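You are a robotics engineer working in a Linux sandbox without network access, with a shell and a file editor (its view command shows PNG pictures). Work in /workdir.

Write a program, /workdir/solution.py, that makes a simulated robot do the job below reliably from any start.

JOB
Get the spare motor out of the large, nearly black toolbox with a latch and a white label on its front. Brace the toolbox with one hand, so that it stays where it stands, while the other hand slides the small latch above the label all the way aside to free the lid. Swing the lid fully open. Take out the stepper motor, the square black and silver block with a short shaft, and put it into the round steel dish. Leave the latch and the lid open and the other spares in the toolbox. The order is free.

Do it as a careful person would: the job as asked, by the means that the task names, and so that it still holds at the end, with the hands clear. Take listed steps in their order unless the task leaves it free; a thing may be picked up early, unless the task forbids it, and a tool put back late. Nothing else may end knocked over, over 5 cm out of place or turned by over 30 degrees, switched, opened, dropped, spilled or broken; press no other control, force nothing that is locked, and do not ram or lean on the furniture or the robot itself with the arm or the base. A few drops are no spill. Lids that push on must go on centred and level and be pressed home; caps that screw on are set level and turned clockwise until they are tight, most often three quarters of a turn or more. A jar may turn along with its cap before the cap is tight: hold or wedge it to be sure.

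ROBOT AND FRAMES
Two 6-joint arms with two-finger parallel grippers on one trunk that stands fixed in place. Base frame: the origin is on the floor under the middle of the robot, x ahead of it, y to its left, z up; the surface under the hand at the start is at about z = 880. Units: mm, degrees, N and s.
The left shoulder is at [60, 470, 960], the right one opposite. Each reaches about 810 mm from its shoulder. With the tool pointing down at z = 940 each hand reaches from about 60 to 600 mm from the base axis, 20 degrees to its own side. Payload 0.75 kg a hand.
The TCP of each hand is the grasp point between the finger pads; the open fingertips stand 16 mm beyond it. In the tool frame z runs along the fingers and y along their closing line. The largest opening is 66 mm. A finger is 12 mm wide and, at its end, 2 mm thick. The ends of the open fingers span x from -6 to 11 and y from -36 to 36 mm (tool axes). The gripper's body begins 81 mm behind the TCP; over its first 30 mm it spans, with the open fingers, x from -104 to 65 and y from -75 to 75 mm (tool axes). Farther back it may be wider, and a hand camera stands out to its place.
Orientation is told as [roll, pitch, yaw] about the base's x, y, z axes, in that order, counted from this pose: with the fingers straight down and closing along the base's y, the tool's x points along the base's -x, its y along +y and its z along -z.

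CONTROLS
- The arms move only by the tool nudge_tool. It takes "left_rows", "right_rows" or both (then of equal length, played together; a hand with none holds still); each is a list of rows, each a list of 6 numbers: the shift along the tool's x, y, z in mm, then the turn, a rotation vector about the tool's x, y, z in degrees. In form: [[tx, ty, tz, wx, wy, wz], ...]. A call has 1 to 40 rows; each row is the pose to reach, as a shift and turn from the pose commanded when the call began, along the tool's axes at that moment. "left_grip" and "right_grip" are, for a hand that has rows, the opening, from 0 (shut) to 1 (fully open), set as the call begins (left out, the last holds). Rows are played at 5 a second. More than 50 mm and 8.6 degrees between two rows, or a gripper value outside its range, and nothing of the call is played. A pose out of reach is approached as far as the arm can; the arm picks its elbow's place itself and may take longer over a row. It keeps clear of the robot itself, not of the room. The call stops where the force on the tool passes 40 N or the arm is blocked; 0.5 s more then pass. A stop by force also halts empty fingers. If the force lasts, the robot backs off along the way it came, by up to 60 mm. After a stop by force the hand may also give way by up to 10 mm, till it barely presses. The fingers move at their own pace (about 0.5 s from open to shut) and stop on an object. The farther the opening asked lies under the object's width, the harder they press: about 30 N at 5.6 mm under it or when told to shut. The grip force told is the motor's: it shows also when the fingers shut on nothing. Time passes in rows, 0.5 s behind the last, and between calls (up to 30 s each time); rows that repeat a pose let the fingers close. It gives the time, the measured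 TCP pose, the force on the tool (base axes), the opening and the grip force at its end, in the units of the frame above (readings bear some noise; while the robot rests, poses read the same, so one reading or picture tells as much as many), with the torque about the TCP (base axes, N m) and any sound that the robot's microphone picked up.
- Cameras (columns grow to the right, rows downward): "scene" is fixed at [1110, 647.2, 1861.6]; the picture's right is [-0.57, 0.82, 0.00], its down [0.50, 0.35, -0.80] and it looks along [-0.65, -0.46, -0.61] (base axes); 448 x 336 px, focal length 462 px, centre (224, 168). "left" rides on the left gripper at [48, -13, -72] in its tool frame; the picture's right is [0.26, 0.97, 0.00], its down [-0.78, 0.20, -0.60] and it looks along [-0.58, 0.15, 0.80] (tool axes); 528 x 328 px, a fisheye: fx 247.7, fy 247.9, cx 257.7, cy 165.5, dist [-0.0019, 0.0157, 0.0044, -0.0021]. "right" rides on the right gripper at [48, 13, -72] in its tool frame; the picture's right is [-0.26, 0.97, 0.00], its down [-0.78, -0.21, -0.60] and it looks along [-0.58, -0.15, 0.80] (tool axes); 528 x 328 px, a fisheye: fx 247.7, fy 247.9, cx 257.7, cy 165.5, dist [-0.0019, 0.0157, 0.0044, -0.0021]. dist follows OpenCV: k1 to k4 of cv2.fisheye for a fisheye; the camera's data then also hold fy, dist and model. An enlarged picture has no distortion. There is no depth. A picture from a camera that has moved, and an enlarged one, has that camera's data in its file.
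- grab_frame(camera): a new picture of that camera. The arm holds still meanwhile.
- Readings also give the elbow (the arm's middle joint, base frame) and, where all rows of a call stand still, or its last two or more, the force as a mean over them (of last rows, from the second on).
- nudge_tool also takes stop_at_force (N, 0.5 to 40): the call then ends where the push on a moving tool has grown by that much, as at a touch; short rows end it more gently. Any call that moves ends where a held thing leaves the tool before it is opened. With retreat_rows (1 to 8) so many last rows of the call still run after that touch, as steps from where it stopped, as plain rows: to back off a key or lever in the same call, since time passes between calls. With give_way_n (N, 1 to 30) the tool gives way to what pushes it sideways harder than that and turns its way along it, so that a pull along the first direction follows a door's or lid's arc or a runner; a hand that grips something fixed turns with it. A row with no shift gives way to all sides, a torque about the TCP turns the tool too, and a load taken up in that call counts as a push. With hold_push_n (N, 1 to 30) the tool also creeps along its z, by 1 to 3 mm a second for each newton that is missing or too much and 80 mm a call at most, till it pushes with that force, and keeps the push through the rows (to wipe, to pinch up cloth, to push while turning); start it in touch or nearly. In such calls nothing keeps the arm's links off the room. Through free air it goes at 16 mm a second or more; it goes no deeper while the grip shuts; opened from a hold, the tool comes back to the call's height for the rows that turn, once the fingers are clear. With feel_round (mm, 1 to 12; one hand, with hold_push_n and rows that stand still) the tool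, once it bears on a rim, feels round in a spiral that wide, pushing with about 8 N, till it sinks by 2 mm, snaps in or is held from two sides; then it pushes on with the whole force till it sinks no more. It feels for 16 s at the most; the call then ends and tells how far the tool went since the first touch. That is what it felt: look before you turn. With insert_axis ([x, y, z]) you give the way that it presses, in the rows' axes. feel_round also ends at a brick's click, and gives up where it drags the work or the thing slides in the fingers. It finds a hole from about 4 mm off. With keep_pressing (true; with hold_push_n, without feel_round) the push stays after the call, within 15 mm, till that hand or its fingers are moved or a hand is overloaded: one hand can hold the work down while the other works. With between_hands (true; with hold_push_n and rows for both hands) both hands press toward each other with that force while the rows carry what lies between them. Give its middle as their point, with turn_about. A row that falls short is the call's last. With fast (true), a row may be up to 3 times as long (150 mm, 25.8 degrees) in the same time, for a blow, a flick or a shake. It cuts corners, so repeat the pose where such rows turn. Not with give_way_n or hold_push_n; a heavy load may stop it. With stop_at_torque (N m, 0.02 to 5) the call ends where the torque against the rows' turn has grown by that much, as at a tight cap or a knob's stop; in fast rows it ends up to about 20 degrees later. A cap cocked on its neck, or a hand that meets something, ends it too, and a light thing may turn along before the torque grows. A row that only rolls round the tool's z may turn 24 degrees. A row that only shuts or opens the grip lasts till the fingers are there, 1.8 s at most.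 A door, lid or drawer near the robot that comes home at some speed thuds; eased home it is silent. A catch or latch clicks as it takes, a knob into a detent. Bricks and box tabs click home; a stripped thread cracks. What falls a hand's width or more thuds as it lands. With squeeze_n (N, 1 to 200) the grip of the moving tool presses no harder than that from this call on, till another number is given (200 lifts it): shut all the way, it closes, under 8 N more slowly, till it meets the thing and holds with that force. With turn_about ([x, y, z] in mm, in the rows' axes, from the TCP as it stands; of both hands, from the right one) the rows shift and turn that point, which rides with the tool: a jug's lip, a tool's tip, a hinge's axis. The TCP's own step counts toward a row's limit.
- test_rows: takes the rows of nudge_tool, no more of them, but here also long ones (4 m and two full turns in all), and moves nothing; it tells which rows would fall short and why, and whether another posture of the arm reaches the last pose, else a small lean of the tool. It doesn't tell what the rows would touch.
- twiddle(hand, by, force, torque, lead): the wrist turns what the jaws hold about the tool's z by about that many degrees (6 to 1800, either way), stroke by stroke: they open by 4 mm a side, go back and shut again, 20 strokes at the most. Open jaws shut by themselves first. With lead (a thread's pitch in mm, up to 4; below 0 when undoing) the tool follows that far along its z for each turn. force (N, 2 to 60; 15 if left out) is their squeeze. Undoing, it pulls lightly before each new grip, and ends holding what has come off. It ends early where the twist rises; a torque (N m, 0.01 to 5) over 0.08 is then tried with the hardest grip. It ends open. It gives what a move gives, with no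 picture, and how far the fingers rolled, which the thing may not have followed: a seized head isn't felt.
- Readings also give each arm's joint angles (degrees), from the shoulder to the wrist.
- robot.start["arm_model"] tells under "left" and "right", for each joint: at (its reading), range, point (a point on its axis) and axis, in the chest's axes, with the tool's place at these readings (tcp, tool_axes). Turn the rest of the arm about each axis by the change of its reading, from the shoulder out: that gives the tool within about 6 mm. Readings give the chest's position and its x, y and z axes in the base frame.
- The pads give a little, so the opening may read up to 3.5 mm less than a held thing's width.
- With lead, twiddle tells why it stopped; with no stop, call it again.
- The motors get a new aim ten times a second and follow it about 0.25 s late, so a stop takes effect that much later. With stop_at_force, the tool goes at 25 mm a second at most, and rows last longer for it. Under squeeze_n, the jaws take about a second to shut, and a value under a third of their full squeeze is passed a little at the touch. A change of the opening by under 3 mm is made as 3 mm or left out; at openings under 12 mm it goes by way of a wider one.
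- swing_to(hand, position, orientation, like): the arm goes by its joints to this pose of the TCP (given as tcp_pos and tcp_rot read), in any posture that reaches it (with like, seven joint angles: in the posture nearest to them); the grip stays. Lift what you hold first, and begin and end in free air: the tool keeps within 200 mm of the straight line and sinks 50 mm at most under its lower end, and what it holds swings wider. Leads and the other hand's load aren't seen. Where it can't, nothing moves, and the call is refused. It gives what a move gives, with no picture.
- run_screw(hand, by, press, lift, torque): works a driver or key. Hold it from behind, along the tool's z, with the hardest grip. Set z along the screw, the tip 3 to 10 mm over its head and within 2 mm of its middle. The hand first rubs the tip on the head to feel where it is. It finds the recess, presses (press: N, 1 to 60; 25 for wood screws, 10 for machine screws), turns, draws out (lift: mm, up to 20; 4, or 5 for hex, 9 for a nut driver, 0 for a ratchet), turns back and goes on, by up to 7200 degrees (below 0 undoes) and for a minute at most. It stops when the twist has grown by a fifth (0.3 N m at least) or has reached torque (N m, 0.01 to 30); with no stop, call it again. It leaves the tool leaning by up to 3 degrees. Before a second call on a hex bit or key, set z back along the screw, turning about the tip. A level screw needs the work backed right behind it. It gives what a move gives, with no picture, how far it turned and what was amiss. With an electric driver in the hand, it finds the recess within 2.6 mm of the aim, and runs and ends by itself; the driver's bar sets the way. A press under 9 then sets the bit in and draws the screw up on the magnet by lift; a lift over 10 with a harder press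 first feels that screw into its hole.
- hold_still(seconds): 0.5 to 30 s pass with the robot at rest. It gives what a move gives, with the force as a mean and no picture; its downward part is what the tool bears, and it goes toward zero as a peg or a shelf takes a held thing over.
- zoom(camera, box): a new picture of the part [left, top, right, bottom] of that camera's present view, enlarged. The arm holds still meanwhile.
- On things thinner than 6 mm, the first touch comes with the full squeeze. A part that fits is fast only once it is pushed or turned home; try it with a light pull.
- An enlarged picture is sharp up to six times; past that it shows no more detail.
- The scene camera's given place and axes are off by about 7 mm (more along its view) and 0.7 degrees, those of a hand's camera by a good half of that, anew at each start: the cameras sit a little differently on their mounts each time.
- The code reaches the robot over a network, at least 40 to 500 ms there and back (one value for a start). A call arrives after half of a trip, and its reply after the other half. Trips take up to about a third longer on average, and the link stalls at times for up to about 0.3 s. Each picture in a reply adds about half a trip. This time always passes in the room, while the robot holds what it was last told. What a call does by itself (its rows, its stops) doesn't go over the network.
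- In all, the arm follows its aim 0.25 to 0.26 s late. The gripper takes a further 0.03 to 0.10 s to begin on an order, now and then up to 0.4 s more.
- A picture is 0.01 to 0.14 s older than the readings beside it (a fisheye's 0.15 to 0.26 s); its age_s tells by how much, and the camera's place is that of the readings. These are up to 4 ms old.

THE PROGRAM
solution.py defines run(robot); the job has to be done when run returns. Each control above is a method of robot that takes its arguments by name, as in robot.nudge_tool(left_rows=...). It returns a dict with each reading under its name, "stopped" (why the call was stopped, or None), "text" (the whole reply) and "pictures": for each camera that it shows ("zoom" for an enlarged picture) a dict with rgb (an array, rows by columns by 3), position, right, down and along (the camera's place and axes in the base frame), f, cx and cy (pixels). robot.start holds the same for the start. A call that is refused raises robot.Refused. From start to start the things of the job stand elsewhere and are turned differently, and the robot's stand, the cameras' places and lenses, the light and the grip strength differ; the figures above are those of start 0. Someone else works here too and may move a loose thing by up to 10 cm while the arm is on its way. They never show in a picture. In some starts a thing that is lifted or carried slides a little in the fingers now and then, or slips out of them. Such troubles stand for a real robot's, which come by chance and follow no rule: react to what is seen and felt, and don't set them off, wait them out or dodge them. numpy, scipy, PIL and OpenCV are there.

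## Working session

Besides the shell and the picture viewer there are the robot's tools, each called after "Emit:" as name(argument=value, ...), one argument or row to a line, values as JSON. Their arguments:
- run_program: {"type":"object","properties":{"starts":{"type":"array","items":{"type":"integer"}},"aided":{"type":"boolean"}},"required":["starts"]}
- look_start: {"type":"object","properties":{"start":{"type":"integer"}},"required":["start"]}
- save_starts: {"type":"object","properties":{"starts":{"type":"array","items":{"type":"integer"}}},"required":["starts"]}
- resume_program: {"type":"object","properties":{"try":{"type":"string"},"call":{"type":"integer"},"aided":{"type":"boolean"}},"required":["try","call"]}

Start 0 reads:
time_s: 0.0
left_tcp_pos: [300.4, 469.9, 1158.2]
left_tcp_rot: [0.1, 0.4, 0.1]
left_ft_force: [1.1, 0.1, 0.7]
left_ft_torque: [-0.02, -0.01, -0.02]
left_width: 66.0
left_gripper_force: 0.0
left_joint angles: [0.1, -19.2, 0.0, 90.8, -0.1, 108.9, 0.1]
left_elbow: [17.1, 470.0, 1263.1]
right_tcp_pos: [300.6, -470.5, 1158.5]
right_tcp_rot: [-0.1, 0.3, -0.2]
right_ft_force: [-0.1, 0.5, -0.3]
right_ft_torque: [0.01, -0.01, -0.01]
right_width: 66.0
right_gripper_force: 0.0
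right_joint angles: [-0.1, -19.3, 0.0, 90.7, -0.1, 108.9, 0.1]
right_elbow: [17.0, -470.1, 1263.0]
chest position: [-0.0, 0.2, 959.9]
chest axes: [[1.0, 0.0, 0.0], [0.0, 1.0, 0.0], [0.0, 0.0, 1.0]]
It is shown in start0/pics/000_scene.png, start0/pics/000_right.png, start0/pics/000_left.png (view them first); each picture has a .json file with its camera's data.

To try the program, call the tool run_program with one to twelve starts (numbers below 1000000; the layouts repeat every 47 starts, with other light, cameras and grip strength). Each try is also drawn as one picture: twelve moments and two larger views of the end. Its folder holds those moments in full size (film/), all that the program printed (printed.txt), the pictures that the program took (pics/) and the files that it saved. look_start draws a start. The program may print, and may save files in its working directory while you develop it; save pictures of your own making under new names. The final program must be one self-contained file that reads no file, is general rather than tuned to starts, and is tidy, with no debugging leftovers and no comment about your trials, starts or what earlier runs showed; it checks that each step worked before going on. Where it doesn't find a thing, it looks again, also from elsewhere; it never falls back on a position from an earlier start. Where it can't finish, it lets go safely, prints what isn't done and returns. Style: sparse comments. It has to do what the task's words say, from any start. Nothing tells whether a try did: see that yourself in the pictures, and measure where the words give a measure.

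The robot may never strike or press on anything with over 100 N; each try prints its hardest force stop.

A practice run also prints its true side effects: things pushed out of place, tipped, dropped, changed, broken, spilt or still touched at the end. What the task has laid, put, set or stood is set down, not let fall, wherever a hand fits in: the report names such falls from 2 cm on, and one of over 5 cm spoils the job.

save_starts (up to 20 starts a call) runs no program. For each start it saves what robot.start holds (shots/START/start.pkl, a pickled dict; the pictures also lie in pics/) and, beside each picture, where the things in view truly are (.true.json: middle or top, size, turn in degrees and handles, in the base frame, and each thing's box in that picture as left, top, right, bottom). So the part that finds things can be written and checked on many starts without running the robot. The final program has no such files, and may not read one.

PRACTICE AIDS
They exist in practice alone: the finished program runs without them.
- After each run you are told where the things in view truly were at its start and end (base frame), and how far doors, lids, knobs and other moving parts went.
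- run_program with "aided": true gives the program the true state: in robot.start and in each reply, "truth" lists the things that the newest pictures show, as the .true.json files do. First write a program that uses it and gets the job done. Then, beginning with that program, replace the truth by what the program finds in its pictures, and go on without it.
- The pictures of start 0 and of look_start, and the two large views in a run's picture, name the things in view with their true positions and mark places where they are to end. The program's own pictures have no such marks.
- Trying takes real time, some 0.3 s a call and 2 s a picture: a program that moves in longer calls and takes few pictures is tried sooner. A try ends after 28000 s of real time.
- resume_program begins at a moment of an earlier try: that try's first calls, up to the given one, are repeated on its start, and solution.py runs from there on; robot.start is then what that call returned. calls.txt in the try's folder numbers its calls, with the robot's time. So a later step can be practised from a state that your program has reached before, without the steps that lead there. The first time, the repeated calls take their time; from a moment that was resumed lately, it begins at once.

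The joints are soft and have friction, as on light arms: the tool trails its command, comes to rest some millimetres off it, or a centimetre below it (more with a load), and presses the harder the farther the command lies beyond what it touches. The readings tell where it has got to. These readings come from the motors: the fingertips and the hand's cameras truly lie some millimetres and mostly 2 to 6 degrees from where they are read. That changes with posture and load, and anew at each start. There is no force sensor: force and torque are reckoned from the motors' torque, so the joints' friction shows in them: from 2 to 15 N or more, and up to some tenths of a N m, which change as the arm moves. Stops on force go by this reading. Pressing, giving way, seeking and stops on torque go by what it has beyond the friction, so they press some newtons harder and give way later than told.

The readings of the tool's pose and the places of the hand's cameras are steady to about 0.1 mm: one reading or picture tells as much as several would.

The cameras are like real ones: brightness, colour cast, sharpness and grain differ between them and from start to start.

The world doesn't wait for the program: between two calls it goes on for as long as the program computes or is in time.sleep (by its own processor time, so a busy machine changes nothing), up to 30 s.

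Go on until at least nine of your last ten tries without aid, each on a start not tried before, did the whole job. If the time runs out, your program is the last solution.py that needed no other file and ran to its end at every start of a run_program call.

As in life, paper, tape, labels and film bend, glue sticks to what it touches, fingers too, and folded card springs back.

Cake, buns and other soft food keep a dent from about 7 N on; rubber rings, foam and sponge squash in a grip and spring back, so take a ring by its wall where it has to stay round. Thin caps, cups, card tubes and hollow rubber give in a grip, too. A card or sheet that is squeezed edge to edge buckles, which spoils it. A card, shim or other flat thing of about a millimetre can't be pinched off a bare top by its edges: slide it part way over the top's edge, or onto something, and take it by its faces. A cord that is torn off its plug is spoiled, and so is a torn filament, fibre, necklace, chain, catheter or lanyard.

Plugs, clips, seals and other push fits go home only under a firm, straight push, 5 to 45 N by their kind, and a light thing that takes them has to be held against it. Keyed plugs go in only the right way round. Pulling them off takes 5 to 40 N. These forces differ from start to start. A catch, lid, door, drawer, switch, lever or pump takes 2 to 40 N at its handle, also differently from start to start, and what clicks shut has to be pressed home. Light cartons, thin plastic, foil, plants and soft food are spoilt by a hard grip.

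```bash
cd /workdir; ls -laR . | head -50; cat start0/pics/*.json; nproc; free -g; python3 -c "import cv2, scipy, numpy; print(cv2.__version__, scipy.__version__, numpy.__version__)"; pip list 2>/dev/null
```

```text
.:
total 16
drwxr-xr-x  4 agent agent 4096 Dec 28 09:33 .
drwxr-xr-x 22 root  root  4096 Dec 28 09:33 ..
drwxr-xr-x  2 agent agent 4096 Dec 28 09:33 pics
drwxr-xr-x  3 agent agent 4096 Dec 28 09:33 start0

./pics:
total 8
drwxr-xr-x 2 agent agent 4096 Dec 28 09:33 .
drwxr-xr-x 4 agent agent 4096 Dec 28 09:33 ..

./start0:
total 12
drwxr-xr-x 3 agent agent 4096 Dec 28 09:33 .
drwxr-xr-x 4 agent agent 4096 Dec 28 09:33 ..
drwxr-xr-x 2 agent agent 4096 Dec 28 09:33 pics

./start0/pics:
total 684
drwxr-xr-x 2 agent agent   4096 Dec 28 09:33 .
drwxr-xr-x 3 agent agent   4096 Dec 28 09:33 ..
-rw-r--r-- 1 agent agent    270 Jan  1  1970 000_left.json
-rw-r--r-- 1 agent agent 246625 Jan  1  1970 000_left.png
-rw-r--r-- 1 agent agent    272 Jan  1  1970 000_right.json
-rw-r--r-- 1 agent agent 207719 Jan  1  1970 000_right.png
-rw-r--r-- 1 agent agent    197 Jan  1  1970 000_scene.json
-rw-r--r-- 1 agent agent 220145 Jan  1  1970 000_scene.png
{"position": [252.4, 457.3, 1231.9], "right": [-0.2567, 0.9665, 0.0036], "down": [0.78, 0.205, 0.5912], "along": [0.5706, 0.1546, -0.8065], "f": 247.7, "cx": 257.7, "cy": 165.5, "fy": 247.9, "dist": [-0.0019, 0.0157, 0.0044, -0.0021], "model": "fisheye", "age_s": 0.221}{"position": [252.6, -458.3, 1230.1], "right": [0.26, 0.9656, -0.0034], "down": [0.778, -0.2074, 0.593], "along": [0.5719, -0.1568, -0.8052], "f": 247.7, "cx": 257.7, "cy": 165.5, "fy": 247.9, "dist": [-0.0019, 0.0157, 0.0044, -0.0021], "model": "fisheye", "age_s": 0.223}{"position": [1110.0, 647.2, 1861.6], "right": [-0.5731, 0.8195, 0.0], "down": [0.4966, 0.3472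, -0.7955], "along": [-0.6519, -0.4559, -0.6059], "f": 461.6, "cx": 224.0, "cy": 168.0, "age_s": 0.071}2
               total        used        free      shared  buff/cache   available
Mem:               3           0           3           0           0           3
Swap:              0           0           0
4.12.0 1.16.1 2.3.5
```

View /workdir/start0/pics/000_scene.png

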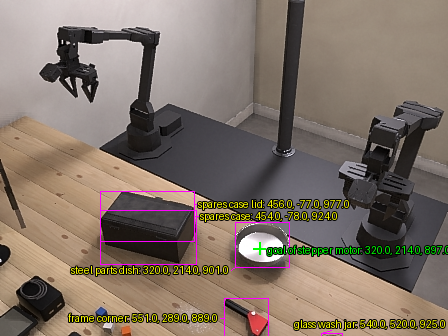

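View /workdir/start0/pics/000_right.png

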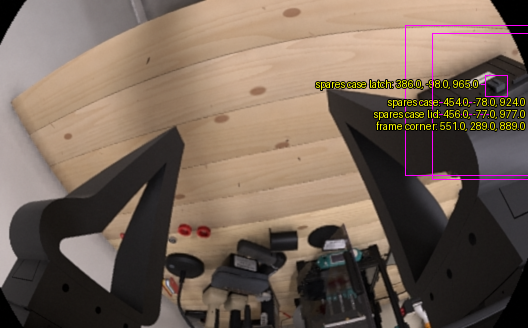

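View /workdir/start0/pics/000_left.png

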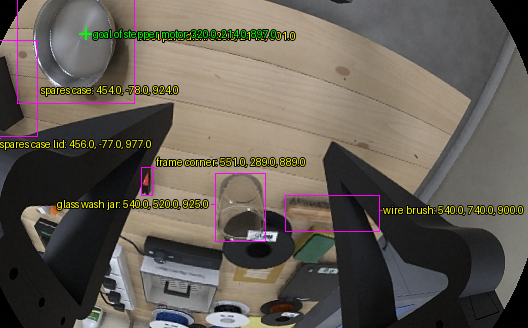

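Emit:
save_starts(
  starts=[0,1,2,3,4,5,6,7,8,9,10,11,12,13,14,15,16,17,18,19],
)

```text
shots/0: start.pkl, pics/000_scene.true.json, pics/000_right.true.json, pics/000_left.true.json
shots/1: start.pkl, pics/000_scene.true.json, pics/000_right.true.json, pics/000_left.true.json
shots/2: start.pkl, pics/000_scene.true.json, pics/000_right.true.json, pics/000_left.true.json
shots/3: start.pkl, pics/000_scene.true.json, pics/000_right.true.json, pics/000_left.true.json
shots/4: start.pkl, pics/000_scene.true.json, pics/000_right.true.json, pics/000_left.true.json
shots/5: start.pkl, pics/000_scene.true.json, pics/000_right.true.json, pics/000_left.true.json
shots/6: start.pkl, pics/000_scene.true.json, pics/000_right.true.json, pics/000_left.true.json
shots/7: start.pkl, pics/000_scene.true.json, pics/000_right.true.json, pics/000_left.true.json
shots/8: start.pkl, pics/000_scene.true.json, pics/000_right.true.json, pics/000_left.true.json
shots/9: start.pkl, pics/000_scene.true.json, pics/000_right.true.json, pics/000_left.true.json
shots/10: start.pkl, pics/000_scene.true.json, pics/000_right.true.json, pics/000_left.true.json
shots/11: start.pkl, pics/000_scene.true.json, pics/000_right.true.json, pics/000_left.true.json
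shots/12: start.pkl, pics/000_scene.true.json, pics/000_right.true.json, pics/000_left.true.json
shots/13: start.pkl, pics/000_scene.true.json, pics/000_right.true.json, pics/000_left.true.json
shots/14: start.pkl, pics/000_scene.true.json, pics/000_right.true.json, pics/000_left.true.json
shots/15: start.pkl, pics/000_scene.true.json, pics/000_right.true.json, pics/000_left.true.json
shots/16: start.pkl, pics/000_scene.true.json, pics/000_right.true.json, pics/000_left.true.json
shots/17: start.pkl, pics/000_scene.true.json, pics/000_right.true.json, pics/000_left.true.json
shots/18: start.pkl, pics/000_scene.true.json, pics/000_right.true.json, pics/000_left.true.json
shots/19: start.pkl, pics/000_scene.true.json, pics/000_right.true.json, pics/000_left.true.json
```

Emit:
save_starts(
  starts=[20,21,22,23,24,25,26,27,28,29,30,31,32,33,34,35,36,37,38,39],
)

```text
shots/20: start.pkl, pics/000_scene.true.json, pics/000_right.true.json, pics/000_left.true.json
shots/21: start.pkl, pics/000_scene.true.json, pics/000_right.true.json, pics/000_left.true.json
shots/22: start.pkl, pics/000_scene.true.json, pics/000_right.true.json, pics/000_left.true.json
shots/23: start.pkl, pics/000_scene.true.json, pics/000_right.true.json, pics/000_left.true.json
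shots/24: start.pkl, pics/000_scene.true.json, pics/000_right.true.json, pics/000_left.true.json
shots/25: start.pkl, pics/000_scene.true.json, pics/000_right.true.json, pics/000_left.true.json
shots/26: start.pkl, pics/000_scene.true.json, pics/000_right.true.json, pics/000_left.true.json
shots/27: start.pkl, pics/000_scene.true.json, pics/000_right.true.json, pics/000_left.true.json
shots/28: start.pkl, pics/000_scene.true.json, pics/000_right.true.json, pics/000_left.true.json
shots/29: start.pkl, pics/000_scene.true.json, pics/000_right.true.json, pics/000_left.true.json
shots/30: start.pkl, pics/000_scene.true.json, pics/000_right.true.json, pics/000_left.true.json
shots/31: start.pkl, pics/000_scene.true.json, pics/000_right.true.json, pics/000_left.true.json
shots/32: start.pkl, pics/000_scene.true.json, pics/000_right.true.json, pics/000_left.true.json
shots/33: start.pkl, pics/000_scene.true.json, pics/000_right.true.json, pics/000_left.true.json
shots/34: start.pkl, pics/000_scene.true.json, pics/000_right.true.json, pics/000_left.true.json
shots/35: start.pkl, pics/000_scene.true.json, pics/000_right.true.json, pics/000_left.true.json
shots/36: start.pkl, pics/000_scene.true.json, pics/000_right.true.json, pics/000_left.true.json
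shots/37: start.pkl, pics/000_scene.true.json, pics/000_right.true.json, pics/000_left.true.json
shots/38: start.pkl, pics/000_scene.true.json, pics/000_right.true.json, pics/000_left.true.json
shots/39: start.pkl, pics/000_scene.true.json, pics/000_right.true.json, pics/000_left.true.json
```

```bash
cd /workdir; ls shots/0/pics; for f in shots/0/pics/*.true.json; do echo $f; cat $f; echo; done; python3 -c "
import pickle
d=pickle.load(open('shots/0/start.pkl','rb'))
for k,v in d.items():
    if k=='pictures':
        for c,p in v.items(): print(c,{a:(b if a!='rgb' else b.shape) for a,b in p.items()})
    else: print(k,repr(v))
"
```

```text
000_left.json
000_left.png
000_left.true.json
000_right.json
000_right.png
000_right.true.json
000_scene.json
000_scene.png
000_scene.true.json
shots/0/pics/000_left.true.json
{"time_s": 0.0, "things": [{"name": "spares case", "centre": [454.0, -78.0, 924.0], "size": [230.0, 134.0, 88.0], "yaw": -74.0, "tilt": 0, "foot_top_z": [880.0, 968.0], "box": [-30, 40, 37, 136]}, {"name": "spares case latch", "centre": [386.0, -98.0, 965.0], "handles": [[381.0, -100.0, 965.0]], "moves": "slides", "axis": [0.28, -0.96, 0.0], "now": 0.0, "shut_open": [0.0, 26.0]}, {"name": "spares case lid", "centre": [456.0, -77.0, 977.0], "handles": [[372.0, -40.0, 974.0]], "moves": "turns", "axis": [-0.28, 0.96, 0.0], "pivot": [521.0, -59.0, 968.0], "now": -0.0, "shut_open": [0.0, 96.0], "box": [-30, 85, -7, 130]}, {"name": "steel parts dish", "centre": [320.0, 214.0, 901.0], "size": [150.0, 146.0, 42.0], "yaw": -56.0, "tilt": 0, "foot_top_z": [880.0, 922.0], "box": [17, -33, 134, 103]}, {"name": "glass wash jar", "centre": [540.0, 520.0, 925.0], "size": [78.0, 78.0, 90.0], "yaw": -90.0, "tilt": 0, "foot_top_z": [880.0, 970.0], "box": [215, 173, 265, 241]},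 {"name": "frame corner", "centre": [551.0, 289.0, 889.0], "size": [120.0, 78.0, 19.0], "yaw": -90.0, "tilt": 0, "foot_top_z": [880.0, 899.0], "box": [141, 167, 152, 195]}, {"name": "wire brush", "centre": [540.0, 740.0, 900.0], "size": [266.0, 30.0, 40.0], "yaw": -87.0, "tilt": 0, "foot_top_z": [880.0, 920.0], "handles": [[536.0, 816.0, 913.0]], "box": [285, 195, 379, 231]}]}
shots/0/pics/000_right.true.json
{"time_s": 0.0, "things": [{"name": "spares case", "centre": [454.0, -78.0, 924.0], "size": [230.0, 134.0, 88.0], "yaw": -74.0, "tilt": 0, "foot_top_z": [880.0, 968.0], "box": [405, 25, 545, 175]}, {"name": "spares case latch", "centre": [386.0, -98.0, 965.0], "handles": [[381.0, -100.0, 965.0]], "moves": "slides", "axis": [0.28, -0.96, 0.0], "now": 0.0, "shut_open": [0.0, 26.0], "box": [485, 75, 507, 96]}, {"name": "spares case lid", "centre": [456.0, -77.0, 977.0], "handles": [[372.0, -40.0, 974.0]], "moves": "turns", "axis": [-0.28, 0.96, 0.0], "pivot": [521.0, -59.0, 968.0], "now": -0.0, "shut_open": [0.0, 96.0], "box": [432, 33, 546, 179]}, {"name": "steel parts dish", "centre": [320.0, 214.0, 901.0], "size": [150.0, 146.0, 42.0], "yaw": -56.0, "tilt": 0, "foot_top_z": [880.0, 922.0]}, {"name": "glass wash jar", "centre": [540.0, 520.0, 925.0], "size": [78.0, 78.0, 90.0], "yaw": -90.0, "tilt": 0, "foot_top_z": [880.0, 970.0]}, {"name": "frame corner", "centre": [551.0, 289.0, 889.0], "size": [120.0, 78.0, 19.0], "yaw": -90.0, "tilt": 0, "foot_top_z": [880.0, 899.0], "box": [535, 107, 544, 120]}, {"name": "wire brush", "centre": [540.0, 740.0, 900.0], "size": [266.0, 30.0, 40.0], "yaw": -87.0, "tilt": 0, "foot_top_z": [880.0, 920.0], "handles": [[536.0, 816.0, 913.0]]}]}
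shots/0/pics/000_scene.true.json
{"time_s": 0.0, "things": [{"name": "spares case", "centre": [454.0, -78.0, 924.0], "size": [230.0, 134.0, 88.0], "yaw": -74.0, "tilt": 0, "foot_top_z": [880.0, 968.0], "box": [100, 210, 196, 264]}, {"name": "spares case latch", "centre": [386.0, -98.0, 965.0], "handles": [[381.0, -100.0, 965.0]], "moves": "slides", "axis": [0.28, -0.96, 0.0], "now": 0.0, "shut_open": [0.0, 26.0]}, {"name": "spares case lid", "centre": [456.0, -77.0, 977.0], "handles": [[372.0, -40.0, 974.0]], "moves": "turns", "axis": [-0.28, 0.96, 0.0], "pivot": [521.0, -59.0, 968.0], "now": -0.0, "shut_open": [0.0, 96.0], "box": [100, 191, 194, 241]}, {"name": "steel parts dish", "centre": [320.0, 214.0, 901.0], "size": [150.0, 146.0, 42.0], "yaw": -56.0, "tilt": 0, "foot_top_z": [880.0, 922.0], "box": [235, 222, 289, 267]}, {"name": "glass wash jar", "centre": [540.0, 520.0, 925.0], "size": [78.0, 78.0, 90.0], "yaw": -90.0, "tilt": 0, "foot_top_z": [880.0, 970.0], "box": [321, 333, 342, 336]}, {"name": "frame corner", "centre": [551.0, 289.0, 889.0], "size": [120.0, 78.0, 19.0], "yaw": -90.0, "tilt": 0, "foot_top_z": [880.0, 899.0], "box": [224, 298, 268, 336]}, {"name": "wire brush", "centre": [540.0, 740.0, 900.0], "size": [266.0, 30.0, 40.0], "yaw": -87.0, "tilt": 0, "foot_top_z": [880.0, 920.0], "handles": [[536.0, 816.0, 913.0]]}]}
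stopped None
text 'time_s: 0.0\nleft_tcp_pos: [300.4, 469.9, 1158.2]\nleft_tcp_rot: [0.1, 0.4, 0.1]\nleft_ft_force: [1.1, 0.1, 0.7]\nleft_ft_torque: [-0.02, -0.01, -0.02]\nleft_width: 66.0\nleft_gripper_force: 0.0\nleft_joint angles: [0.1, -19.2, 0.0, 90.8, -0.1, 108.9, 0.1]\nleft_elbow: [17.1, 470.0, 1263.1]\nright_tcp_pos: [300.6, -470.5, 1158.5]\nright_tcp_rot: [-0.1, 0.3, -0.2]\nright_ft_force: [-0.1, 0.5, -0.3]\nright_ft_torque: [0.01, -0.01, -0.01]\nright_width: 66.0\nright_gripper_force: 0.0\nright_joint angles: [-0.1, -19.3, 0.0, 90.7, -0.1, 108.9, 0.1]\nright_elbow: [17.0, -470.1, 1263.0]\nchest position: [-0.0, 0.2, 959.9]\nchest axes: [[1.0, 0.0, 0.0], [0.0, 1.0, 0.0], [0.0, 0.0, 1.0]]'
time_s 0.0
left_tcp_pos [300.4, 469.9, 1158.2]
left_tcp_rot [0.1, 0.4, 0.1]
left_ft_force [1.1, 0.1, 0.7]
left_ft_torque [-0.02, -0.01, -0.02]
left_width 66.0
left_gripper_force 0.0
left_joint angles [0.1, -19.2, 0.0, 90.8, -0.1, 108.9, 0.1]
left_elbow [17.1, 470.0, 1263.1]
right_tcp_pos [300.6, -470.5, 1158.5]
right_tcp_rot [-0.1, 0.3, -0.2]
right_ft_force [-0.1, 0.5, -0.3]
right_ft_torque [0.01, -0.01, -0.01]
right_width 66.0
right_gripper_force 0.0
right_joint angles [-0.1, -19.3, 0.0, 90.7, -0.1, 108.9, 0.1]
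right_elbow [17.0, -470.1, 1263.0]
chest position [-0.0, 0.2, 959.9]
chest axes [[1.0, 0.0, 0.0], [0.0, 1.0, 0.0], [0.0, 0.0, 1.0]]
scene {'position': array([1110. ,  647.2, 1861.6]), 'right': array([-0.5731,  0.8195,  0.    ]), 'down': array([ 0.4966,  0.3472, -0.7955]), 'along': array([-0.6519, -0.4559, -0.6059]), 'f': 461.6, 'cx': 224.0, 'cy': 168.0, 'age_s': 0.071, 'rgb': (336, 448, 3)}
right {'position': array([ 252.6, -458.3, 1230.1]), 'right': array([ 0.26  ,  0.9656, -0.0034]), 'down': array([ 0.778 , -0.2074,  0.593 ]), 'along': array([ 0.5719, -0.1568, -0.8052]), 'f': 247.7, 'cx': 257.7, 'cy': 165.5, 'fy': 247.9, 'dist': array([-0.0019,  0.0157,  0.0044, -0.0021]), 'model': 'fisheye', 'age_s': 0.223, 'rgb': (328, 528, 3)}
left {'position': array([ 252.4,  457.3, 1231.9]), 'right': array([-0.2567,  0.9665,  0.0036]), 'down': array([0.78  , 0.205 , 0.5912]), 'along': array([ 0.5706,  0.1546, -0.8065]), 'f': 247.7, 'cx': 257.7, 'cy': 165.5, 'fy': 247.9, 'dist': array([-0.0019,  0.0157,  0.0044, -0.0021]), 'model': 'fisheye', 'age_s': 0.221, 'rgb': (328, 528, 3)}
arm_model {'left': {'at': [0.1, -19.23, 0.0, 90.78, -0.12, 108.92, 0.09], 'range': [[-175.0, 175.0], [-104.0, 70.0], [0.0, 0.0], [2.0, 178.0], [-175.0, 175.0], [-105.0, 126.0], [-175.0, 175.0]], 'point': [[60.0, 470.0, -48.1], [60.0, 470.0, 0.0], [60.0, 470.0, 0.0], [17.4, 470.1, 302.9], [207.1, 469.7, 366.2], [302.0, 469.6, 397.8], [301.1, 469.8, 293.1]], 'axis': [[0.0, 0.0, -1.0], [0.0018, 1.0, 0.0], [0.0, 0.0, 0.0], [0.0018, 1.0, 0.0], [-0.9486, 0.0017, -0.3165], [0.0011, 1.0, 0.0019], [0.0082, -0.0019, 1.0]], 'slides': [False, False, False, False, False, False, False], 'tcp': [300.4, 470.0, 198.1], 'tool_axes': [[-1.0, -0.0012, 0.0074], [-0.0012, 1.0, 0.0019], [-0.0074, 0.0019, -1.0]]}, 'right': {'at':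 [-0.05, -19.27, 0.0, 90.74, -0.13, 108.89, 0.08], 'range': [[-175.0, 175.0], [-104.0, 70.0], [0.0, 0.0], [2.0, 178.0], [-175.0, 175.0], [-105.0, 126.0], [-175.0, 175.0]], 'point': [[60.0, -470.0, -48.0], [60.0, -470.0, 0.0], [60.0, -470.0, 0.0], [17.2, -470.0, 302.8], [206.8, -470.1, 366.4], [301.6, -470.2, 398.2], [301.0, -470.4, 293.5]], 'axis': [[0.0, 0.0, 1.0], [0.0009, 1.0, 0.0], [0.0, 0.0, 0.0], [0.0009, 1.0, 0.0], [0.9481, -0.0009, 0.3179], [0.0016, 1.0, -0.0021], [-0.0062, -0.0021, -1.0]], 'slides': [False, False, False, False, False, False, False], 'tcp': [300.5, -470.6, 198.5], 'tool_axes': [[-1.0, 0.0038, 0.0054], [0.0038, 1.0, -0.0021], [-0.0054, -0.0021, -1.0]]}}
```

Emit:
save_starts(
  starts=[40,41,42,43,44,45,46,47,48,49,50,51,52,53,54,55,56,57,58,59],
)

```text
shots/40: start.pkl, pics/000_scene.true.json, pics/000_right.true.json, pics/000_left.true.json
shots/41: start.pkl, pics/000_scene.true.json, pics/000_right.true.json, pics/000_left.true.json
shots/42: start.pkl, pics/000_scene.true.json, pics/000_right.true.json, pics/000_left.true.json
shots/43: start.pkl, pics/000_scene.true.json, pics/000_right.true.json, pics/000_left.true.json
shots/44: start.pkl, pics/000_scene.true.json, pics/000_right.true.json, pics/000_left.true.json
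shots/45: start.pkl, pics/000_scene.true.json, pics/000_right.true.json, pics/000_left.true.json
shots/46: start.pkl, pics/000_scene.true.json, pics/000_right.true.json, pics/000_left.true.json
shots/47: start.pkl, pics/000_scene.true.json, pics/000_right.true.json, pics/000_left.true.json
shots/48: start.pkl, pics/000_scene.true.json, pics/000_right.true.json, pics/000_left.true.json
shots/49: start.pkl, pics/000_scene.true.json, pics/000_right.true.json, pics/000_left.true.json
shots/50: start.pkl, pics/000_scene.true.json, pics/000_right.true.json, pics/000_left.true.json
shots/51: start.pkl, pics/000_scene.true.json, pics/000_right.true.json, pics/000_left.true.json
shots/52: start.pkl, pics/000_scene.true.json, pics/000_right.true.json, pics/000_left.true.json
shots/53: start.pkl, pics/000_scene.true.json, pics/000_right.true.json, pics/000_left.true.json
shots/54: start.pkl, pics/000_scene.true.json, pics/000_right.true.json, pics/000_left.true.json
shots/55: start.pkl, pics/000_scene.true.json, pics/000_right.true.json, pics/000_left.true.json
shots/56: start.pkl, pics/000_scene.true.json, pics/000_right.true.json, pics/000_left.true.json
shots/57: start.pkl, pics/000_scene.true.json, pics/000_right.true.json, pics/000_left.true.json
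shots/58: start.pkl, pics/000_scene.true.json, pics/000_right.true.json, pics/000_left.true.json
shots/59: start.pkl, pics/000_scene.true.json, pics/000_right.true.json, pics/000_left.true.json
```

```bash
cd /workdir; cat > summ.py <<'E'
import json,pickle,glob,os
for s in sorted(int(x) for x in os.listdir('shots')):
    T={}
    for c in ['scene','left','right']:
        for t in json.load(open(f'shots/{s}/pics/000_{c}.true.json'))['things']: T[t['name']]=t
    d=pickle.load(open(f'shots/{s}/start.pkl','rb'))
    c=T.get('spares case');l=T.get('spares case latch');li=T.get('spares case lid');di=T.get('steel parts dish')
    print(s,c['centre'],c['size'],c['yaw'],'L',l and (l['handles'],l['axis'],l['shut_open']),'lid',li['handles'],li['shut_open'],'D',di['centre'],di['size'],d['left_tcp_pos'],d['pictures']['scene']['position'],[n for n in T if n not in('spares case','spares case latch','spares case lid','steel parts dish')])
E
python3 summ.py
```

```text
0 [454.0, -78.0, 924.0] [230.0, 134.0, 88.0] -74.0 L ([[381.0, -100.0, 965.0]], [0.28, -0.96, 0.0], [0.0, 26.0]) lid [[372.0, -40.0, 974.0]] [0.0, 96.0] D [320.0, 214.0, 901.0] [150.0, 146.0, 42.0] [300.4, 469.9, 1158.2] [1110.   647.2 1861.6] ['glass wash jar', 'frame corner', 'wire brush']
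1 [512.0, -112.0, 924.0] [230.0, 134.0, 88.0] 0.0 L ([[512.0, -188.0, 965.0]], [1.0, 0.0, 0.0], [0.0, 26.0]) lid [[452.0, -180.0, 974.0]] [0.0, 96.0] D [473.0, 213.0, 901.0] [150.0, 146.0, 42.0] [300.5, 470.1, 1157.6] [ 869.6  489.  1749.5] ['glass wash jar', 'wire brush', 'frame corner', 'empty spool']
2 [439.0, -57.0, 924.0] [230.0, 134.0, 88.0] 19.0 L ([[463.0, -129.0, 965.0]], [0.95, 0.33, 0.0], [0.0, 26.0]) lid [[404.0, -141.0, 974.0]] [0.0, 96.0] D [288.0, 200.0, 901.0] [150.0, 146.0, 42.0] [300.3, 469.4, 1158.2] [  19.8 -472.5 1853.9] ['frame corner', 'glass wash jar', 'wire brush', 'empty spool']
3 [579.0, -120.0, 924.0] [230.0, 134.0, 88.0] -42.0 L ([[529.0, -176.0, 965.0]], [0.75, -0.67, 0.0], [0.0, 26.0]) lid [[489.0, -130.0, 974.0]] [0.0, 96.0] D [426.0, 245.0, 901.0] [150.0, 146.0, 42.0] [300.6, 470.2, 1157.8] [ 831.9 1146.2 1744.4] ['glass wash jar']
4 [374.0, -75.0, 924.0] [230.0, 134.0, 88.0] -72.0 L ([[302.0, -99.0, 965.0]], [0.31, -0.95, 0.0], [0.0, 26.0]) lid [[291.0, -39.0, 974.0]] [0.0, 96.0] D [329.0, 223.0, 901.0] [150.0, 146.0, 42.0] [300.4, 469.8, 1158.2] [ 746.4  279.6 1850.7] ['glass wash jar', 'wire brush', 'frame corner screw', 'frame corner', 'empty spool']
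5 [541.0, -82.0, 924.0] [230.0, 134.0, 88.0] -99.0 L ([[466.0, -70.0, 965.0]], [-0.15, -0.99, 0.0], [0.0, 26.0]) lid [[483.0, -12.0, 974.0]] [0.0, 96.0] D [418.0, 209.0, 901.0] [150.0, 146.0, 42.0] [300.2, 470.2, 1157.8] [ 567.3  620.1 1787.8] ['glass wash jar', 'wire brush']
6 [505.0, -157.0, 924.0] [230.0, 134.0, 88.0] -44.0 L ([[452.0, -212.0, 965.0]], [0.72, -0.69, 0.0], [0.0, 26.0]) lid [[414.0, -165.0, 974.0]] [0.0, 96.0] D [359.0, 109.0, 901.0] [150.0, 146.0, 42.0] [300.1, 470.0, 1158.4] [ 871.4  298.1 1877.7] ['glass wash jar', 'frame corner']
7 [363.0, -60.0, 924.0] [230.0, 134.0, 88.0] -131.0 L ([[306.0, -10.0, 965.0]], [-0.66, -0.75, 0.0], [0.0, 26.0]) lid [[351.0, 30.0, 974.0]] [0.0, 96.0] D [319.0, 266.0, 901.0] [150.0, 146.0, 42.0] [300.0, 469.8, 1158.2] [  -2.7  469.2 1871. ] ['glass wash jar', 'frame corner', 'wire brush']
8 [461.0, -37.0, 924.0] [230.0, 134.0, 88.0] -92.0 L ([[385.0, -34.0, 965.0]], [-0.03, -1.0, 0.0], [0.0, 26.0]) lid [[395.0, 25.0, 974.0]] [0.0, 96.0] D [517.0, 283.0, 901.0] [150.0, 146.0, 42.0] [300.6, 469.6, 1158.2] [ 236.7  654.3 1761. ] ['glass wash jar', 'wire brush', 'empty spool']
9 [499.0, -89.0, 924.0] [230.0, 134.0, 88.0] -91.0 L ([[423.0, -87.0, 965.0]], [-0.02, -1.0, 0.0], [0.0, 26.0]) lid [[433.0, -28.0, 974.0]] [0.0, 96.0] D [466.0, 303.0, 901.0] [150.0, 146.0, 42.0] [300.1, 470.1, 1157.9] [ 788.2  622.9 1657.6] ['glass wash jar', 'frame corner']
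10 [499.0, -124.0, 924.0] [230.0, 134.0, 88.0] -103.0 L ([[425.0, -108.0, 965.0]], [-0.22, -0.98, 0.0], [0.0, 26.0]) lid [[446.0, -51.0, 974.0]] [0.0, 96.0] D [473.0, 413.0, 901.0] [150.0, 146.0, 42.0] [299.8, 469.9, 1157.8] [ 308.   832.9 1661.2] ['glass wash jar', 'frame corner']
11 [417.0, -170.0, 924.0] [230.0, 134.0, 88.0] -65.0 L ([[348.0, -201.0, 965.0]], [0.42, -0.91, 0.0], [0.0, 26.0]) lid [[330.0, -143.0, 974.0]] [0.0, 96.0] D [441.0, 266.0, 901.0] [150.0, 146.0, 42.0] [300.5, 470.2, 1158.1] [ 977.5  237.5 1731.4] ['frame corner', 'glass wash jar']
12 [351.0, -22.0, 924.0] [230.0, 134.0, 88.0] -87.0 L ([[275.0, -26.0, 965.0]], [0.05, -1.0, 0.0], [0.0, 26.0]) lid [[280.0, 34.0, 974.0]] [0.0, 96.0] D [356.0, 328.0, 901.0] [150.0, 146.0, 42.0] [300.6, 470.0, 1157.7] [   6.4  525.7 1846. ] ['frame corner', 'glass wash jar', 'wire brush']
13 [445.0, -142.0, 924.0] [230.0, 134.0, 88.0] -65.0 L ([[376.0, -174.0, 965.0]], [0.42, -0.91, 0.0], [0.0, 26.0]) lid [[358.0, -116.0, 974.0]] [0.0, 96.0] D [336.0, 173.0, 901.0] [150.0, 146.0, 42.0] [300.8, 470.2, 1157.7] [ 828.4  305.5 1854.1] ['glass wash jar', 'frame corner screw', 'wire brush', 'frame corner']
14 [491.0, -96.0, 924.0] [230.0, 134.0, 88.0] -68.0 L ([[421.0, -124.0, 965.0]], [0.38, -0.93, 0.0], [0.0, 26.0]) lid [[406.0, -66.0, 974.0]] [0.0, 96.0] D [449.0, 249.0, 901.0] [150.0, 146.0, 42.0] [300.2, 470.2, 1158.2] [-155.6  563.5 1621.5] ['glass wash jar', 'wire brush', 'frame corner']
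15 [384.0, -85.0, 924.0] [230.0, 134.0, 88.0] -114.0 L ([[315.0, -54.0, 965.0]], [-0.41, -0.91, 0.0], [0.0, 26.0]) lid [[347.0, -2.0, 974.0]] [0.0, 96.0] D [373.0, 180.0, 901.0] [150.0, 146.0, 42.0] [300.4, 470.6, 1157.7] [ 820.5  856.2 1875.5] ['glass wash jar', 'wire brush', 'frame corner', 'empty spool']
16 [368.0, -172.0, 924.0] [230.0, 134.0, 88.0] -70.0 L ([[296.0, -197.0, 965.0]], [0.34, -0.94, 0.0], [0.0, 26.0]) lid [[283.0, -138.0, 974.0]] [0.0, 96.0] D [441.0, 141.0, 901.0] [150.0, 146.0, 42.0] [300.1, 470.0, 1158.2] [ 550.2  642.4 1782.2] ['glass wash jar', 'wire brush', 'frame corner screw', 'frame corner', 'empty spool']
17 [459.0, -31.0, 924.0] [230.0, 134.0, 88.0] -145.0 L ([[416.0, 31.0, 965.0]], [-0.82, -0.58, 0.0], [0.0, 26.0]) lid [[469.0, 59.0, 974.0]] [0.0, 96.0] D [389.0, 240.0, 901.0] [150.0, 146.0, 42.0] [300.5, 470.0, 1157.8] [ 407.6  613.3 1810.4] ['glass wash jar', 'frame corner', 'wire brush']
18 [569.0, -105.0, 924.0] [230.0, 134.0, 88.0] -58.0 L ([[504.0, -145.0, 965.0]], [0.53, -0.85, 0.0], [0.0, 26.0]) lid [[479.0, -90.0, 974.0]] [0.0, 96.0] D [482.0, 250.0, 901.0] [150.0, 146.0, 42.0] [300.1, 470.2, 1157.7] [ 554.6  666.2 1780.7] ['glass wash jar', 'wire brush', 'empty spool']
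19 [339.0, -119.0, 924.0] [230.0, 134.0, 88.0] -134.0 L ([[284.0, -66.0, 965.0]], [-0.69, -0.72, 0.0], [0.0, 26.0]) lid [[331.0, -28.0, 974.0]] [0.0, 96.0] D [450.0, 137.0, 901.0] [150.0, 146.0, 42.0] [300.2, 469.8, 1158.4] [ 218.1  628.7 1788.3] ['glass wash jar', 'frame corner']
20 [371.0, -45.0, 924.0] [230.0, 134.0, 88.0] -167.0 L ([[353.0, 29.0, 965.0]], [-0.97, -0.23, 0.0], [0.0, 26.0]) lid [[413.0, 35.0, 974.0]] [0.0, 96.0] D [327.0, 172.0, 901.0] [150.0, 146.0, 42.0] [300.4, 469.8, 1158.2] [-233.1  479.3 1706.3] ['glass wash jar', 'frame corner']
21 [419.0, -8.0, 924.0] [230.0, 134.0, 88.0] 172.0 L ([[429.0, 67.0, 965.0]], [-0.99, 0.14, 0.0], [0.0, 26.0]) lid [[488.0, 50.0, 974.0]] [0.0, 96.0] D [303.0, 271.0, 901.0] [150.0, 146.0, 42.0] [300.3, 470.3, 1158.1] [ 904.8 -477.6 1620.9] ['glass wash jar', 'frame corner']
22 [446.0, -66.0, 924.0] [230.0, 134.0, 88.0] -105.0 L ([[373.0, -46.0, 965.0]], [-0.26, -0.96, 0.0], [0.0, 26.0]) lid [[396.0, 10.0, 974.0]] [0.0, 96.0] D [379.0, 187.0, 901.0] [150.0, 146.0, 42.0] [300.5, 469.5, 1157.8] [-241.7  552.9 1580.3] ['glass wash jar', 'frame corner']
23 [442.0, -97.0, 924.0] [230.0, 134.0, 88.0] -91.0 L ([[366.0, -96.0, 965.0]], [-0.01, -1.0, 0.0], [0.0, 26.0]) lid [[375.0, -36.0, 974.0]] [0.0, 96.0] D [416.0, 231.0, 901.0] [150.0, 146.0, 42.0] [300.3, 469.9, 1158.2] [ 724.8  676.8 1585.9] ['glass wash jar', 'wire brush', 'frame corner', 'empty spool']
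24 [409.0, -138.0, 924.0] [230.0, 134.0, 88.0] -136.0 L ([[356.0, -83.0, 965.0]], [-0.72, -0.69, 0.0], [0.0, 26.0]) lid [[405.0, -48.0, 974.0]] [0.0, 96.0] D [404.0, 358.0, 901.0] [150.0, 146.0, 42.0] [300.0, 470.3, 1158.0] [ 298.4  596.9 1847.9] ['glass wash jar', 'frame corner']
25 [441.0, -85.0, 924.0] [230.0, 134.0, 88.0] 10.0 L ([[453.0, -160.0, 965.0]], [0.99, 0.17, 0.0], [0.0, 26.0]) lid [[393.0, -162.0, 974.0]] [0.0, 96.0] D [340.0, 123.0, 901.0] [150.0, 146.0, 42.0] [300.5, 469.7, 1158.4] [-275.9 -288.9 1567.3] ['glass wash jar', 'frame corner screw', 'frame corner']
26 [553.0, -124.0, 924.0] [230.0, 134.0, 88.0] -43.0 L ([[501.0, -180.0, 965.0]], [0.73, -0.68, 0.0], [0.0, 26.0]) lid [[463.0, -133.0, 974.0]] [0.0, 96.0] D [354.0, 262.0, 901.0] [150.0, 146.0, 42.0] [300.8, 469.7, 1158.4] [1092.3  822.3 1933.5] ['glass wash jar', 'frame corner screw', 'frame corner', 'wire brush']
27 [424.0, 26.0, 924.0] [230.0, 134.0, 88.0] -156.0 L ([[393.0, 96.0, 965.0]], [-0.92, -0.4, 0.0], [0.0, 26.0]) lid [[451.0, 113.0, 974.0]] [0.0, 96.0] D [378.0, 300.0, 901.0] [150.0, 146.0, 42.0] [284.4, 212.0, 1213.6] [1074.4  298.1 1594.6] ['frame corner']
28 [409.0, -149.0, 924.0] [230.0, 134.0, 88.0] -71.0 L ([[337.0, -173.0, 965.0]], [0.32, -0.95, 0.0], [0.0, 26.0]) lid [[325.0, -114.0, 974.0]] [0.0, 96.0] D [305.0, 270.0, 901.0] [150.0, 146.0, 42.0] [300.6, 470.1, 1157.9] [ 756.6  574.6 1734. ] ['frame corner screw', 'frame corner', 'glass wash jar']
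29 [433.0, -102.0, 924.0] [230.0, 134.0, 88.0] -58.0 L ([[369.0, -142.0, 965.0]], [0.53, -0.85, 0.0], [0.0, 26.0]) lid [[344.0, -87.0, 974.0]] [0.0, 96.0] D [372.0, 242.0, 901.0] [150.0, 146.0, 42.0] [300.6, 469.7, 1157.6] [1143.9  670.2 1879. ] ['frame corner screw', 'frame corner', 'glass wash jar']
30 [369.0, -143.0, 924.0] [230.0, 134.0, 88.0] -95.0 L ([[294.0, -136.0, 965.0]], [-0.09, -1.0, 0.0], [0.0, 26.0]) lid [[307.0, -77.0, 974.0]] [0.0, 96.0] D [434.0, 95.0, 901.0] [150.0, 146.0, 42.0] [300.3, 469.7, 1157.8] [1065.5  700.  1862.4] ['glass wash jar']
31 [509.0, -139.0, 924.0] [230.0, 134.0, 88.0] -34.0 L ([[467.0, -202.0, 965.0]], [0.83, -0.56, 0.0], [0.0, 26.0]) lid [[421.0, -162.0, 974.0]] [0.0, 96.0] D [343.0, 151.0, 901.0] [150.0, 146.0, 42.0] [300.1, 469.8, 1157.9] [ 753.9  686.7 1739.1] ['frame corner screw', 'frame corner', 'glass wash jar', 'wire brush']
32 [492.0, -154.0, 924.0] [230.0, 134.0, 88.0] -28.0 L ([[456.0, -221.0, 965.0]], [0.89, -0.46, 0.0], [0.0, 26.0]) lid [[407.0, -186.0, 974.0]] [0.0, 96.0] D [361.0, 178.0, 901.0] [150.0, 146.0, 42.0] [300.1, 470.3, 1158.0] [ 331.5  658.5 1843.5] ['glass wash jar', 'frame corner screw', 'frame corner']
33 [512.0, -172.0, 924.0] [230.0, 134.0, 88.0] -53.0 L ([[451.0, -218.0, 965.0]], [0.6, -0.8, 0.0], [0.0, 26.0]) lid [[422.0, -165.0, 974.0]] [0.0, 96.0] D [305.0, 126.0, 901.0] [150.0, 146.0, 42.0] [300.4, 470.0, 1157.8] [ 828.6  572.4 1785.8] ['glass wash jar', 'frame corner screw', 'frame corner', 'wire brush']
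34 [510.0, -55.0, 924.0] [230.0, 134.0, 88.0] -121.0 L ([[444.0, -17.0, 965.0]], [-0.51, -0.86, 0.0], [0.0, 26.0]) lid [[482.0, 31.0, 974.0]] [0.0, 96.0] D [453.0, 342.0, 901.0] [150.0, 146.0, 42.0] [300.4, 470.1, 1158.6] [-411.4 1081.5 2124.3] ['glass wash jar', 'wire brush', 'frame corner']
35 [412.0, -11.0, 924.0] [230.0, 134.0, 88.0] -69.0 L ([[341.0, -38.0, 965.0]], [0.37, -0.93, 0.0], [0.0, 26.0]) lid [[327.0, 20.0, 974.0]] [0.0, 96.0] D [356.0, 235.0, 901.0] [150.0, 146.0, 42.0] [246.6, 153.6, 1211.8] [ 722.1  521.5 1656.5] []
36 [388.0, -154.0, 924.0] [230.0, 134.0, 88.0] -81.0 L ([[312.0, -166.0, 965.0]], [0.15, -0.99, 0.0], [0.0, 26.0]) lid [[311.0, -105.0, 974.0]] [0.0, 96.0] D [357.0, 197.0, 901.0] [150.0, 146.0, 42.0] [300.3, 470.3, 1158.2] [ 958.9  448.1 1573.5] ['glass wash jar', 'wire brush']
37 [445.0, -52.0, 924.0] [230.0, 134.0, 88.0] -53.0 L ([[385.0, -98.0, 965.0]], [0.6, -0.8, 0.0], [0.0, 26.0]) lid [[355.0, -45.0, 974.0]] [0.0, 96.0] D [427.0, 349.0, 901.0] [150.0, 146.0, 42.0] [299.9, 470.2, 1158.5] [ 894.2  553.9 1617. ] ['glass wash jar', 'wire brush']
38 [561.0, 20.0, 924.0] [230.0, 134.0, 88.0] 30.0 L ([[600.0, -46.0, 965.0]], [0.86, 0.51, 0.0], [0.0, 26.0]) lid [[544.0, -69.0, 974.0]] [0.0, 96.0] D [298.0, 104.0, 901.0] [150.0, 146.0, 42.0] [300.3, 470.4, 1158.0] [ 656.1 -572.  1786.6] ['glass wash jar', 'frame corner', 'wire brush', 'empty spool']
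39 [423.0, 47.0, 924.0] [230.0, 134.0, 88.0] 180.0 L ([[424.0, 123.0, 965.0]], [-1.0, 0.01, 0.0], [0.0, 26.0]) lid [[484.0, 114.0, 974.0]] [0.0, 96.0] D [332.0, 311.0, 901.0] [150.0, 146.0, 42.0] [277.0, 221.6, 1213.1] [1279.1  350.2 1893.9] ['frame corner']
40 [380.0, -22.0, 924.0] [230.0, 134.0, 88.0] -146.0 L ([[338.0, 42.0, 965.0]], [-0.83, -0.56, 0.0], [0.0, 26.0]) lid [[392.0, 68.0, 974.0]] [0.0, 96.0] D [323.0, 197.0, 901.0] [150.0, 146.0, 42.0] [297.3, 193.5, 1212.8] [ 145.6 1261.5 2000.8] ['printed pulley']
41 [384.0, 62.0, 924.0] [230.0, 134.0, 88.0] -172.0 L ([[374.0, 138.0, 965.0]], [-0.99, -0.13, 0.0], [0.0, 26.0]) lid [[435.0, 138.0, 974.0]] [0.0, 96.0] D [306.0, 320.0, 901.0] [150.0, 146.0, 42.0] [291.2, 202.3, 1213.6] [1062.8 -146.7 1652.1] ['frame corner']
42 [419.0, -28.0, 924.0] [230.0, 134.0, 88.0] -154.0 L ([[386.0, 40.0, 965.0]], [-0.9, -0.44, 0.0], [0.0, 26.0]) lid [[443.0, 59.0, 974.0]] [0.0, 96.0] D [490.0, 182.0, 901.0] [150.0, 146.0, 42.0] [246.5, 153.9, 1213.0] [ 678.3  757.1 1918.2] []
43 [569.0, -219.0, 924.0] [230.0, 134.0, 88.0] 24.0 L ([[601.0, -288.0, 965.0]], [0.91, 0.41, 0.0], [0.0, 26.0]) lid [[543.0, -305.0, 974.0]] [0.0, 96.0] D [412.0, 52.0, 901.0] [150.0, 146.0, 42.0] [300.5, 470.4, 1158.0] [-566.6 -375.5 1808.9] ['glass wash jar', 'frame corner', 'wire brush']
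44 [549.0, -113.0, 924.0] [230.0, 134.0, 88.0] -62.0 L None lid [[460.0, -93.0, 974.0]] [0.0, 96.0] D [474.0, 215.0, 901.0] [150.0, 146.0, 42.0] [300.4, 470.0, 1157.7] [  51.6  569.7 1760.3] ['frame corner', 'glass wash jar']
45 [406.0, -31.0, 924.0] [230.0, 134.0, 88.0] 5.0 L ([[412.0, -107.0, 965.0]], [1.0, 0.09, 0.0], [0.0, 26.0]) lid [[352.0, -104.0, 974.0]] [0.0, 96.0] D [317.0, 326.0, 901.0] [150.0, 146.0, 42.0] [300.5, 470.4, 1158.2] [-202.2 -574.8 1631.5] ['glass wash jar', 'frame corner', 'wire brush', 'empty spool']
46 [582.0, -105.0, 924.0] [230.0, 134.0, 88.0] -64.0 L ([[514.0, -138.0, 965.0]], [0.43, -0.9, 0.0], [0.0, 26.0]) lid [[495.0, -80.0, 974.0]] [0.0, 96.0] D [403.0, 129.0, 901.0] [150.0, 146.0, 42.0] [300.6, 470.1, 1158.6] [ 189.4  643.7 1838.6] ['glass wash jar', 'wire brush', 'frame corner']
47 [454.0, -78.0, 924.0] [230.0, 134.0, 88.0] -74.0 L ([[381.0, -100.0, 965.0]], [0.28, -0.96, 0.0], [0.0, 26.0]) lid [[372.0, -40.0, 974.0]] [0.0, 96.0] D [320.0, 214.0, 901.0] [150.0, 146.0, 42.0] [300.4, 469.8, 1158.0] [ -83.7 -679.8 1591.7] ['glass wash jar', 'frame corner', 'wire brush']
48 [512.0, -112.0, 924.0] [230.0, 134.0, 88.0] 0.0 L ([[512.0, -188.0, 965.0]], [1.0, 0.0, 0.0], [0.0, 26.0]) lid [[452.0, -180.0, 974.0]] [0.0, 96.0] D [473.0, 213.0, 901.0] [150.0, 146.0, 42.0] [300.5, 470.2, 1157.5] [ 136.2  561.9 1807.5] ['glass wash jar', 'wire brush', 'frame corner', 'empty spool']
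49 [439.0, -57.0, 924.0] [230.0, 134.0, 88.0] 19.0 L ([[463.0, -129.0, 965.0]], [0.95, 0.33, 0.0], [0.0, 26.0]) lid [[404.0, -141.0, 974.0]] [0.0, 96.0] D [288.0, 200.0, 901.0] [150.0, 146.0, 42.0] [300.2, 469.7, 1158.3] [ 801.2 -503.1 1703.4] ['frame corner', 'glass wash jar', 'wire brush', 'empty spool']
50 [579.0, -120.0, 924.0] [230.0, 134.0, 88.0] -42.0 L ([[529.0, -176.0, 965.0]], [0.75, -0.67, 0.0], [0.0, 26.0]) lid [[489.0, -130.0, 974.0]] [0.0, 96.0] D [426.0, 245.0, 901.0] [150.0, 146.0, 42.0] [300.8, 470.3, 1157.8] [ 972.5  569.7 1645. ] ['glass wash jar']
51 [374.0, -75.0, 924.0] [230.0, 134.0, 88.0] -72.0 L ([[302.0, -99.0, 965.0]], [0.31, -0.95, 0.0], [0.0, 26.0]) lid [[291.0, -39.0, 974.0]] [0.0, 96.0] D [329.0, 223.0, 901.0] [150.0, 146.0, 42.0] [300.5, 469.6, 1158.3] [-153.7 -416.7 1829.1] ['glass wash jar', 'wire brush', 'frame corner screw', 'frame corner', 'empty spool']
52 [541.0, -82.0, 924.0] [230.0, 134.0, 88.0] -99.0 L ([[466.0, -70.0, 965.0]], [-0.15, -0.99, 0.0], [0.0, 26.0]) lid [[483.0, -12.0, 974.0]] [0.0, 96.0] D [418.0, 209.0, 901.0] [150.0, 146.0, 42.0] [300.2, 470.2, 1157.7] [ 601.7  657.5 1739.9] ['glass wash jar', 'wire brush']
53 [505.0, -157.0, 924.0] [230.0, 134.0, 88.0] -44.0 L ([[452.0, -212.0, 965.0]], [0.72, -0.69, 0.0], [0.0, 26.0]) lid [[414.0, -165.0, 974.0]] [0.0, 96.0] D [359.0, 109.0, 901.0] [150.0, 146.0, 42.0] [299.9, 470.3, 1158.3] [ 816.4  619.  1746.8] ['glass wash jar', 'frame corner']
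54 [363.0, -60.0, 924.0] [230.0, 134.0, 88.0] -131.0 L ([[306.0, -10.0, 965.0]], [-0.66, -0.75, 0.0], [0.0, 26.0]) lid [[351.0, 30.0, 974.0]] [0.0, 96.0] D [319.0, 266.0, 901.0] [150.0, 146.0, 42.0] [300.2, 470.0, 1158.7] [ -86.   729.4 1562.4] ['glass wash jar', 'frame corner', 'wire brush']
55 [461.0, -37.0, 924.0] [230.0, 134.0, 88.0] -92.0 L ([[385.0, -34.0, 965.0]], [-0.03, -1.0, 0.0], [0.0, 26.0]) lid [[395.0, 25.0, 974.0]] [0.0, 96.0] D [517.0, 283.0, 901.0] [150.0, 146.0, 42.0] [300.4, 469.8, 1158.2] [ 330.   745.9 2155.6] ['glass wash jar', 'wire brush', 'empty spool']
56 [499.0, -89.0, 924.0] [230.0, 134.0, 88.0] -91.0 L ([[423.0, -87.0, 965.0]], [-0.02, -1.0, 0.0], [0.0, 26.0]) lid [[433.0, -28.0, 974.0]] [0.0, 96.0] D [466.0, 303.0, 901.0] [150.0, 146.0, 42.0] [300.2, 470.2, 1157.9] [ 473.7  696.3 1717.3] ['glass wash jar', 'frame corner']
57 [499.0, -124.0, 924.0] [230.0, 134.0, 88.0] -103.0 L ([[425.0, -108.0, 965.0]], [-0.22, -0.98, 0.0], [0.0, 26.0]) lid [[446.0, -51.0, 974.0]] [0.0, 96.0] D [473.0, 413.0, 901.0] [150.0, 146.0, 42.0] [300.2, 469.9, 1157.7] [ 263.3 1125.9 1848. ] ['glass wash jar', 'frame corner']
58 [417.0, -170.0, 924.0] [230.0, 134.0, 88.0] -65.0 L ([[348.0, -201.0, 965.0]], [0.42, -0.91, 0.0], [0.0, 26.0]) lid [[330.0, -143.0, 974.0]] [0.0, 96.0] D [441.0, 266.0, 901.0] [150.0, 146.0, 42.0] [300.6, 470.2, 1157.9] [ 817.9  358.7 1833.6] ['frame corner', 'glass wash jar']
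59 [351.0, -22.0, 924.0] [230.0, 134.0, 88.0] -87.0 L ([[275.0, -26.0, 965.0]], [0.05, -1.0, 0.0], [0.0, 26.0]) lid [[280.0, 34.0, 974.0]] [0.0, 96.0] D [356.0, 328.0, 901.0] [150.0, 146.0, 42.0] [300.5, 470.2, 1157.7] [ 509.1  531.8 1823.9] ['frame corner', 'glass wash jar', 'wire brush']
```

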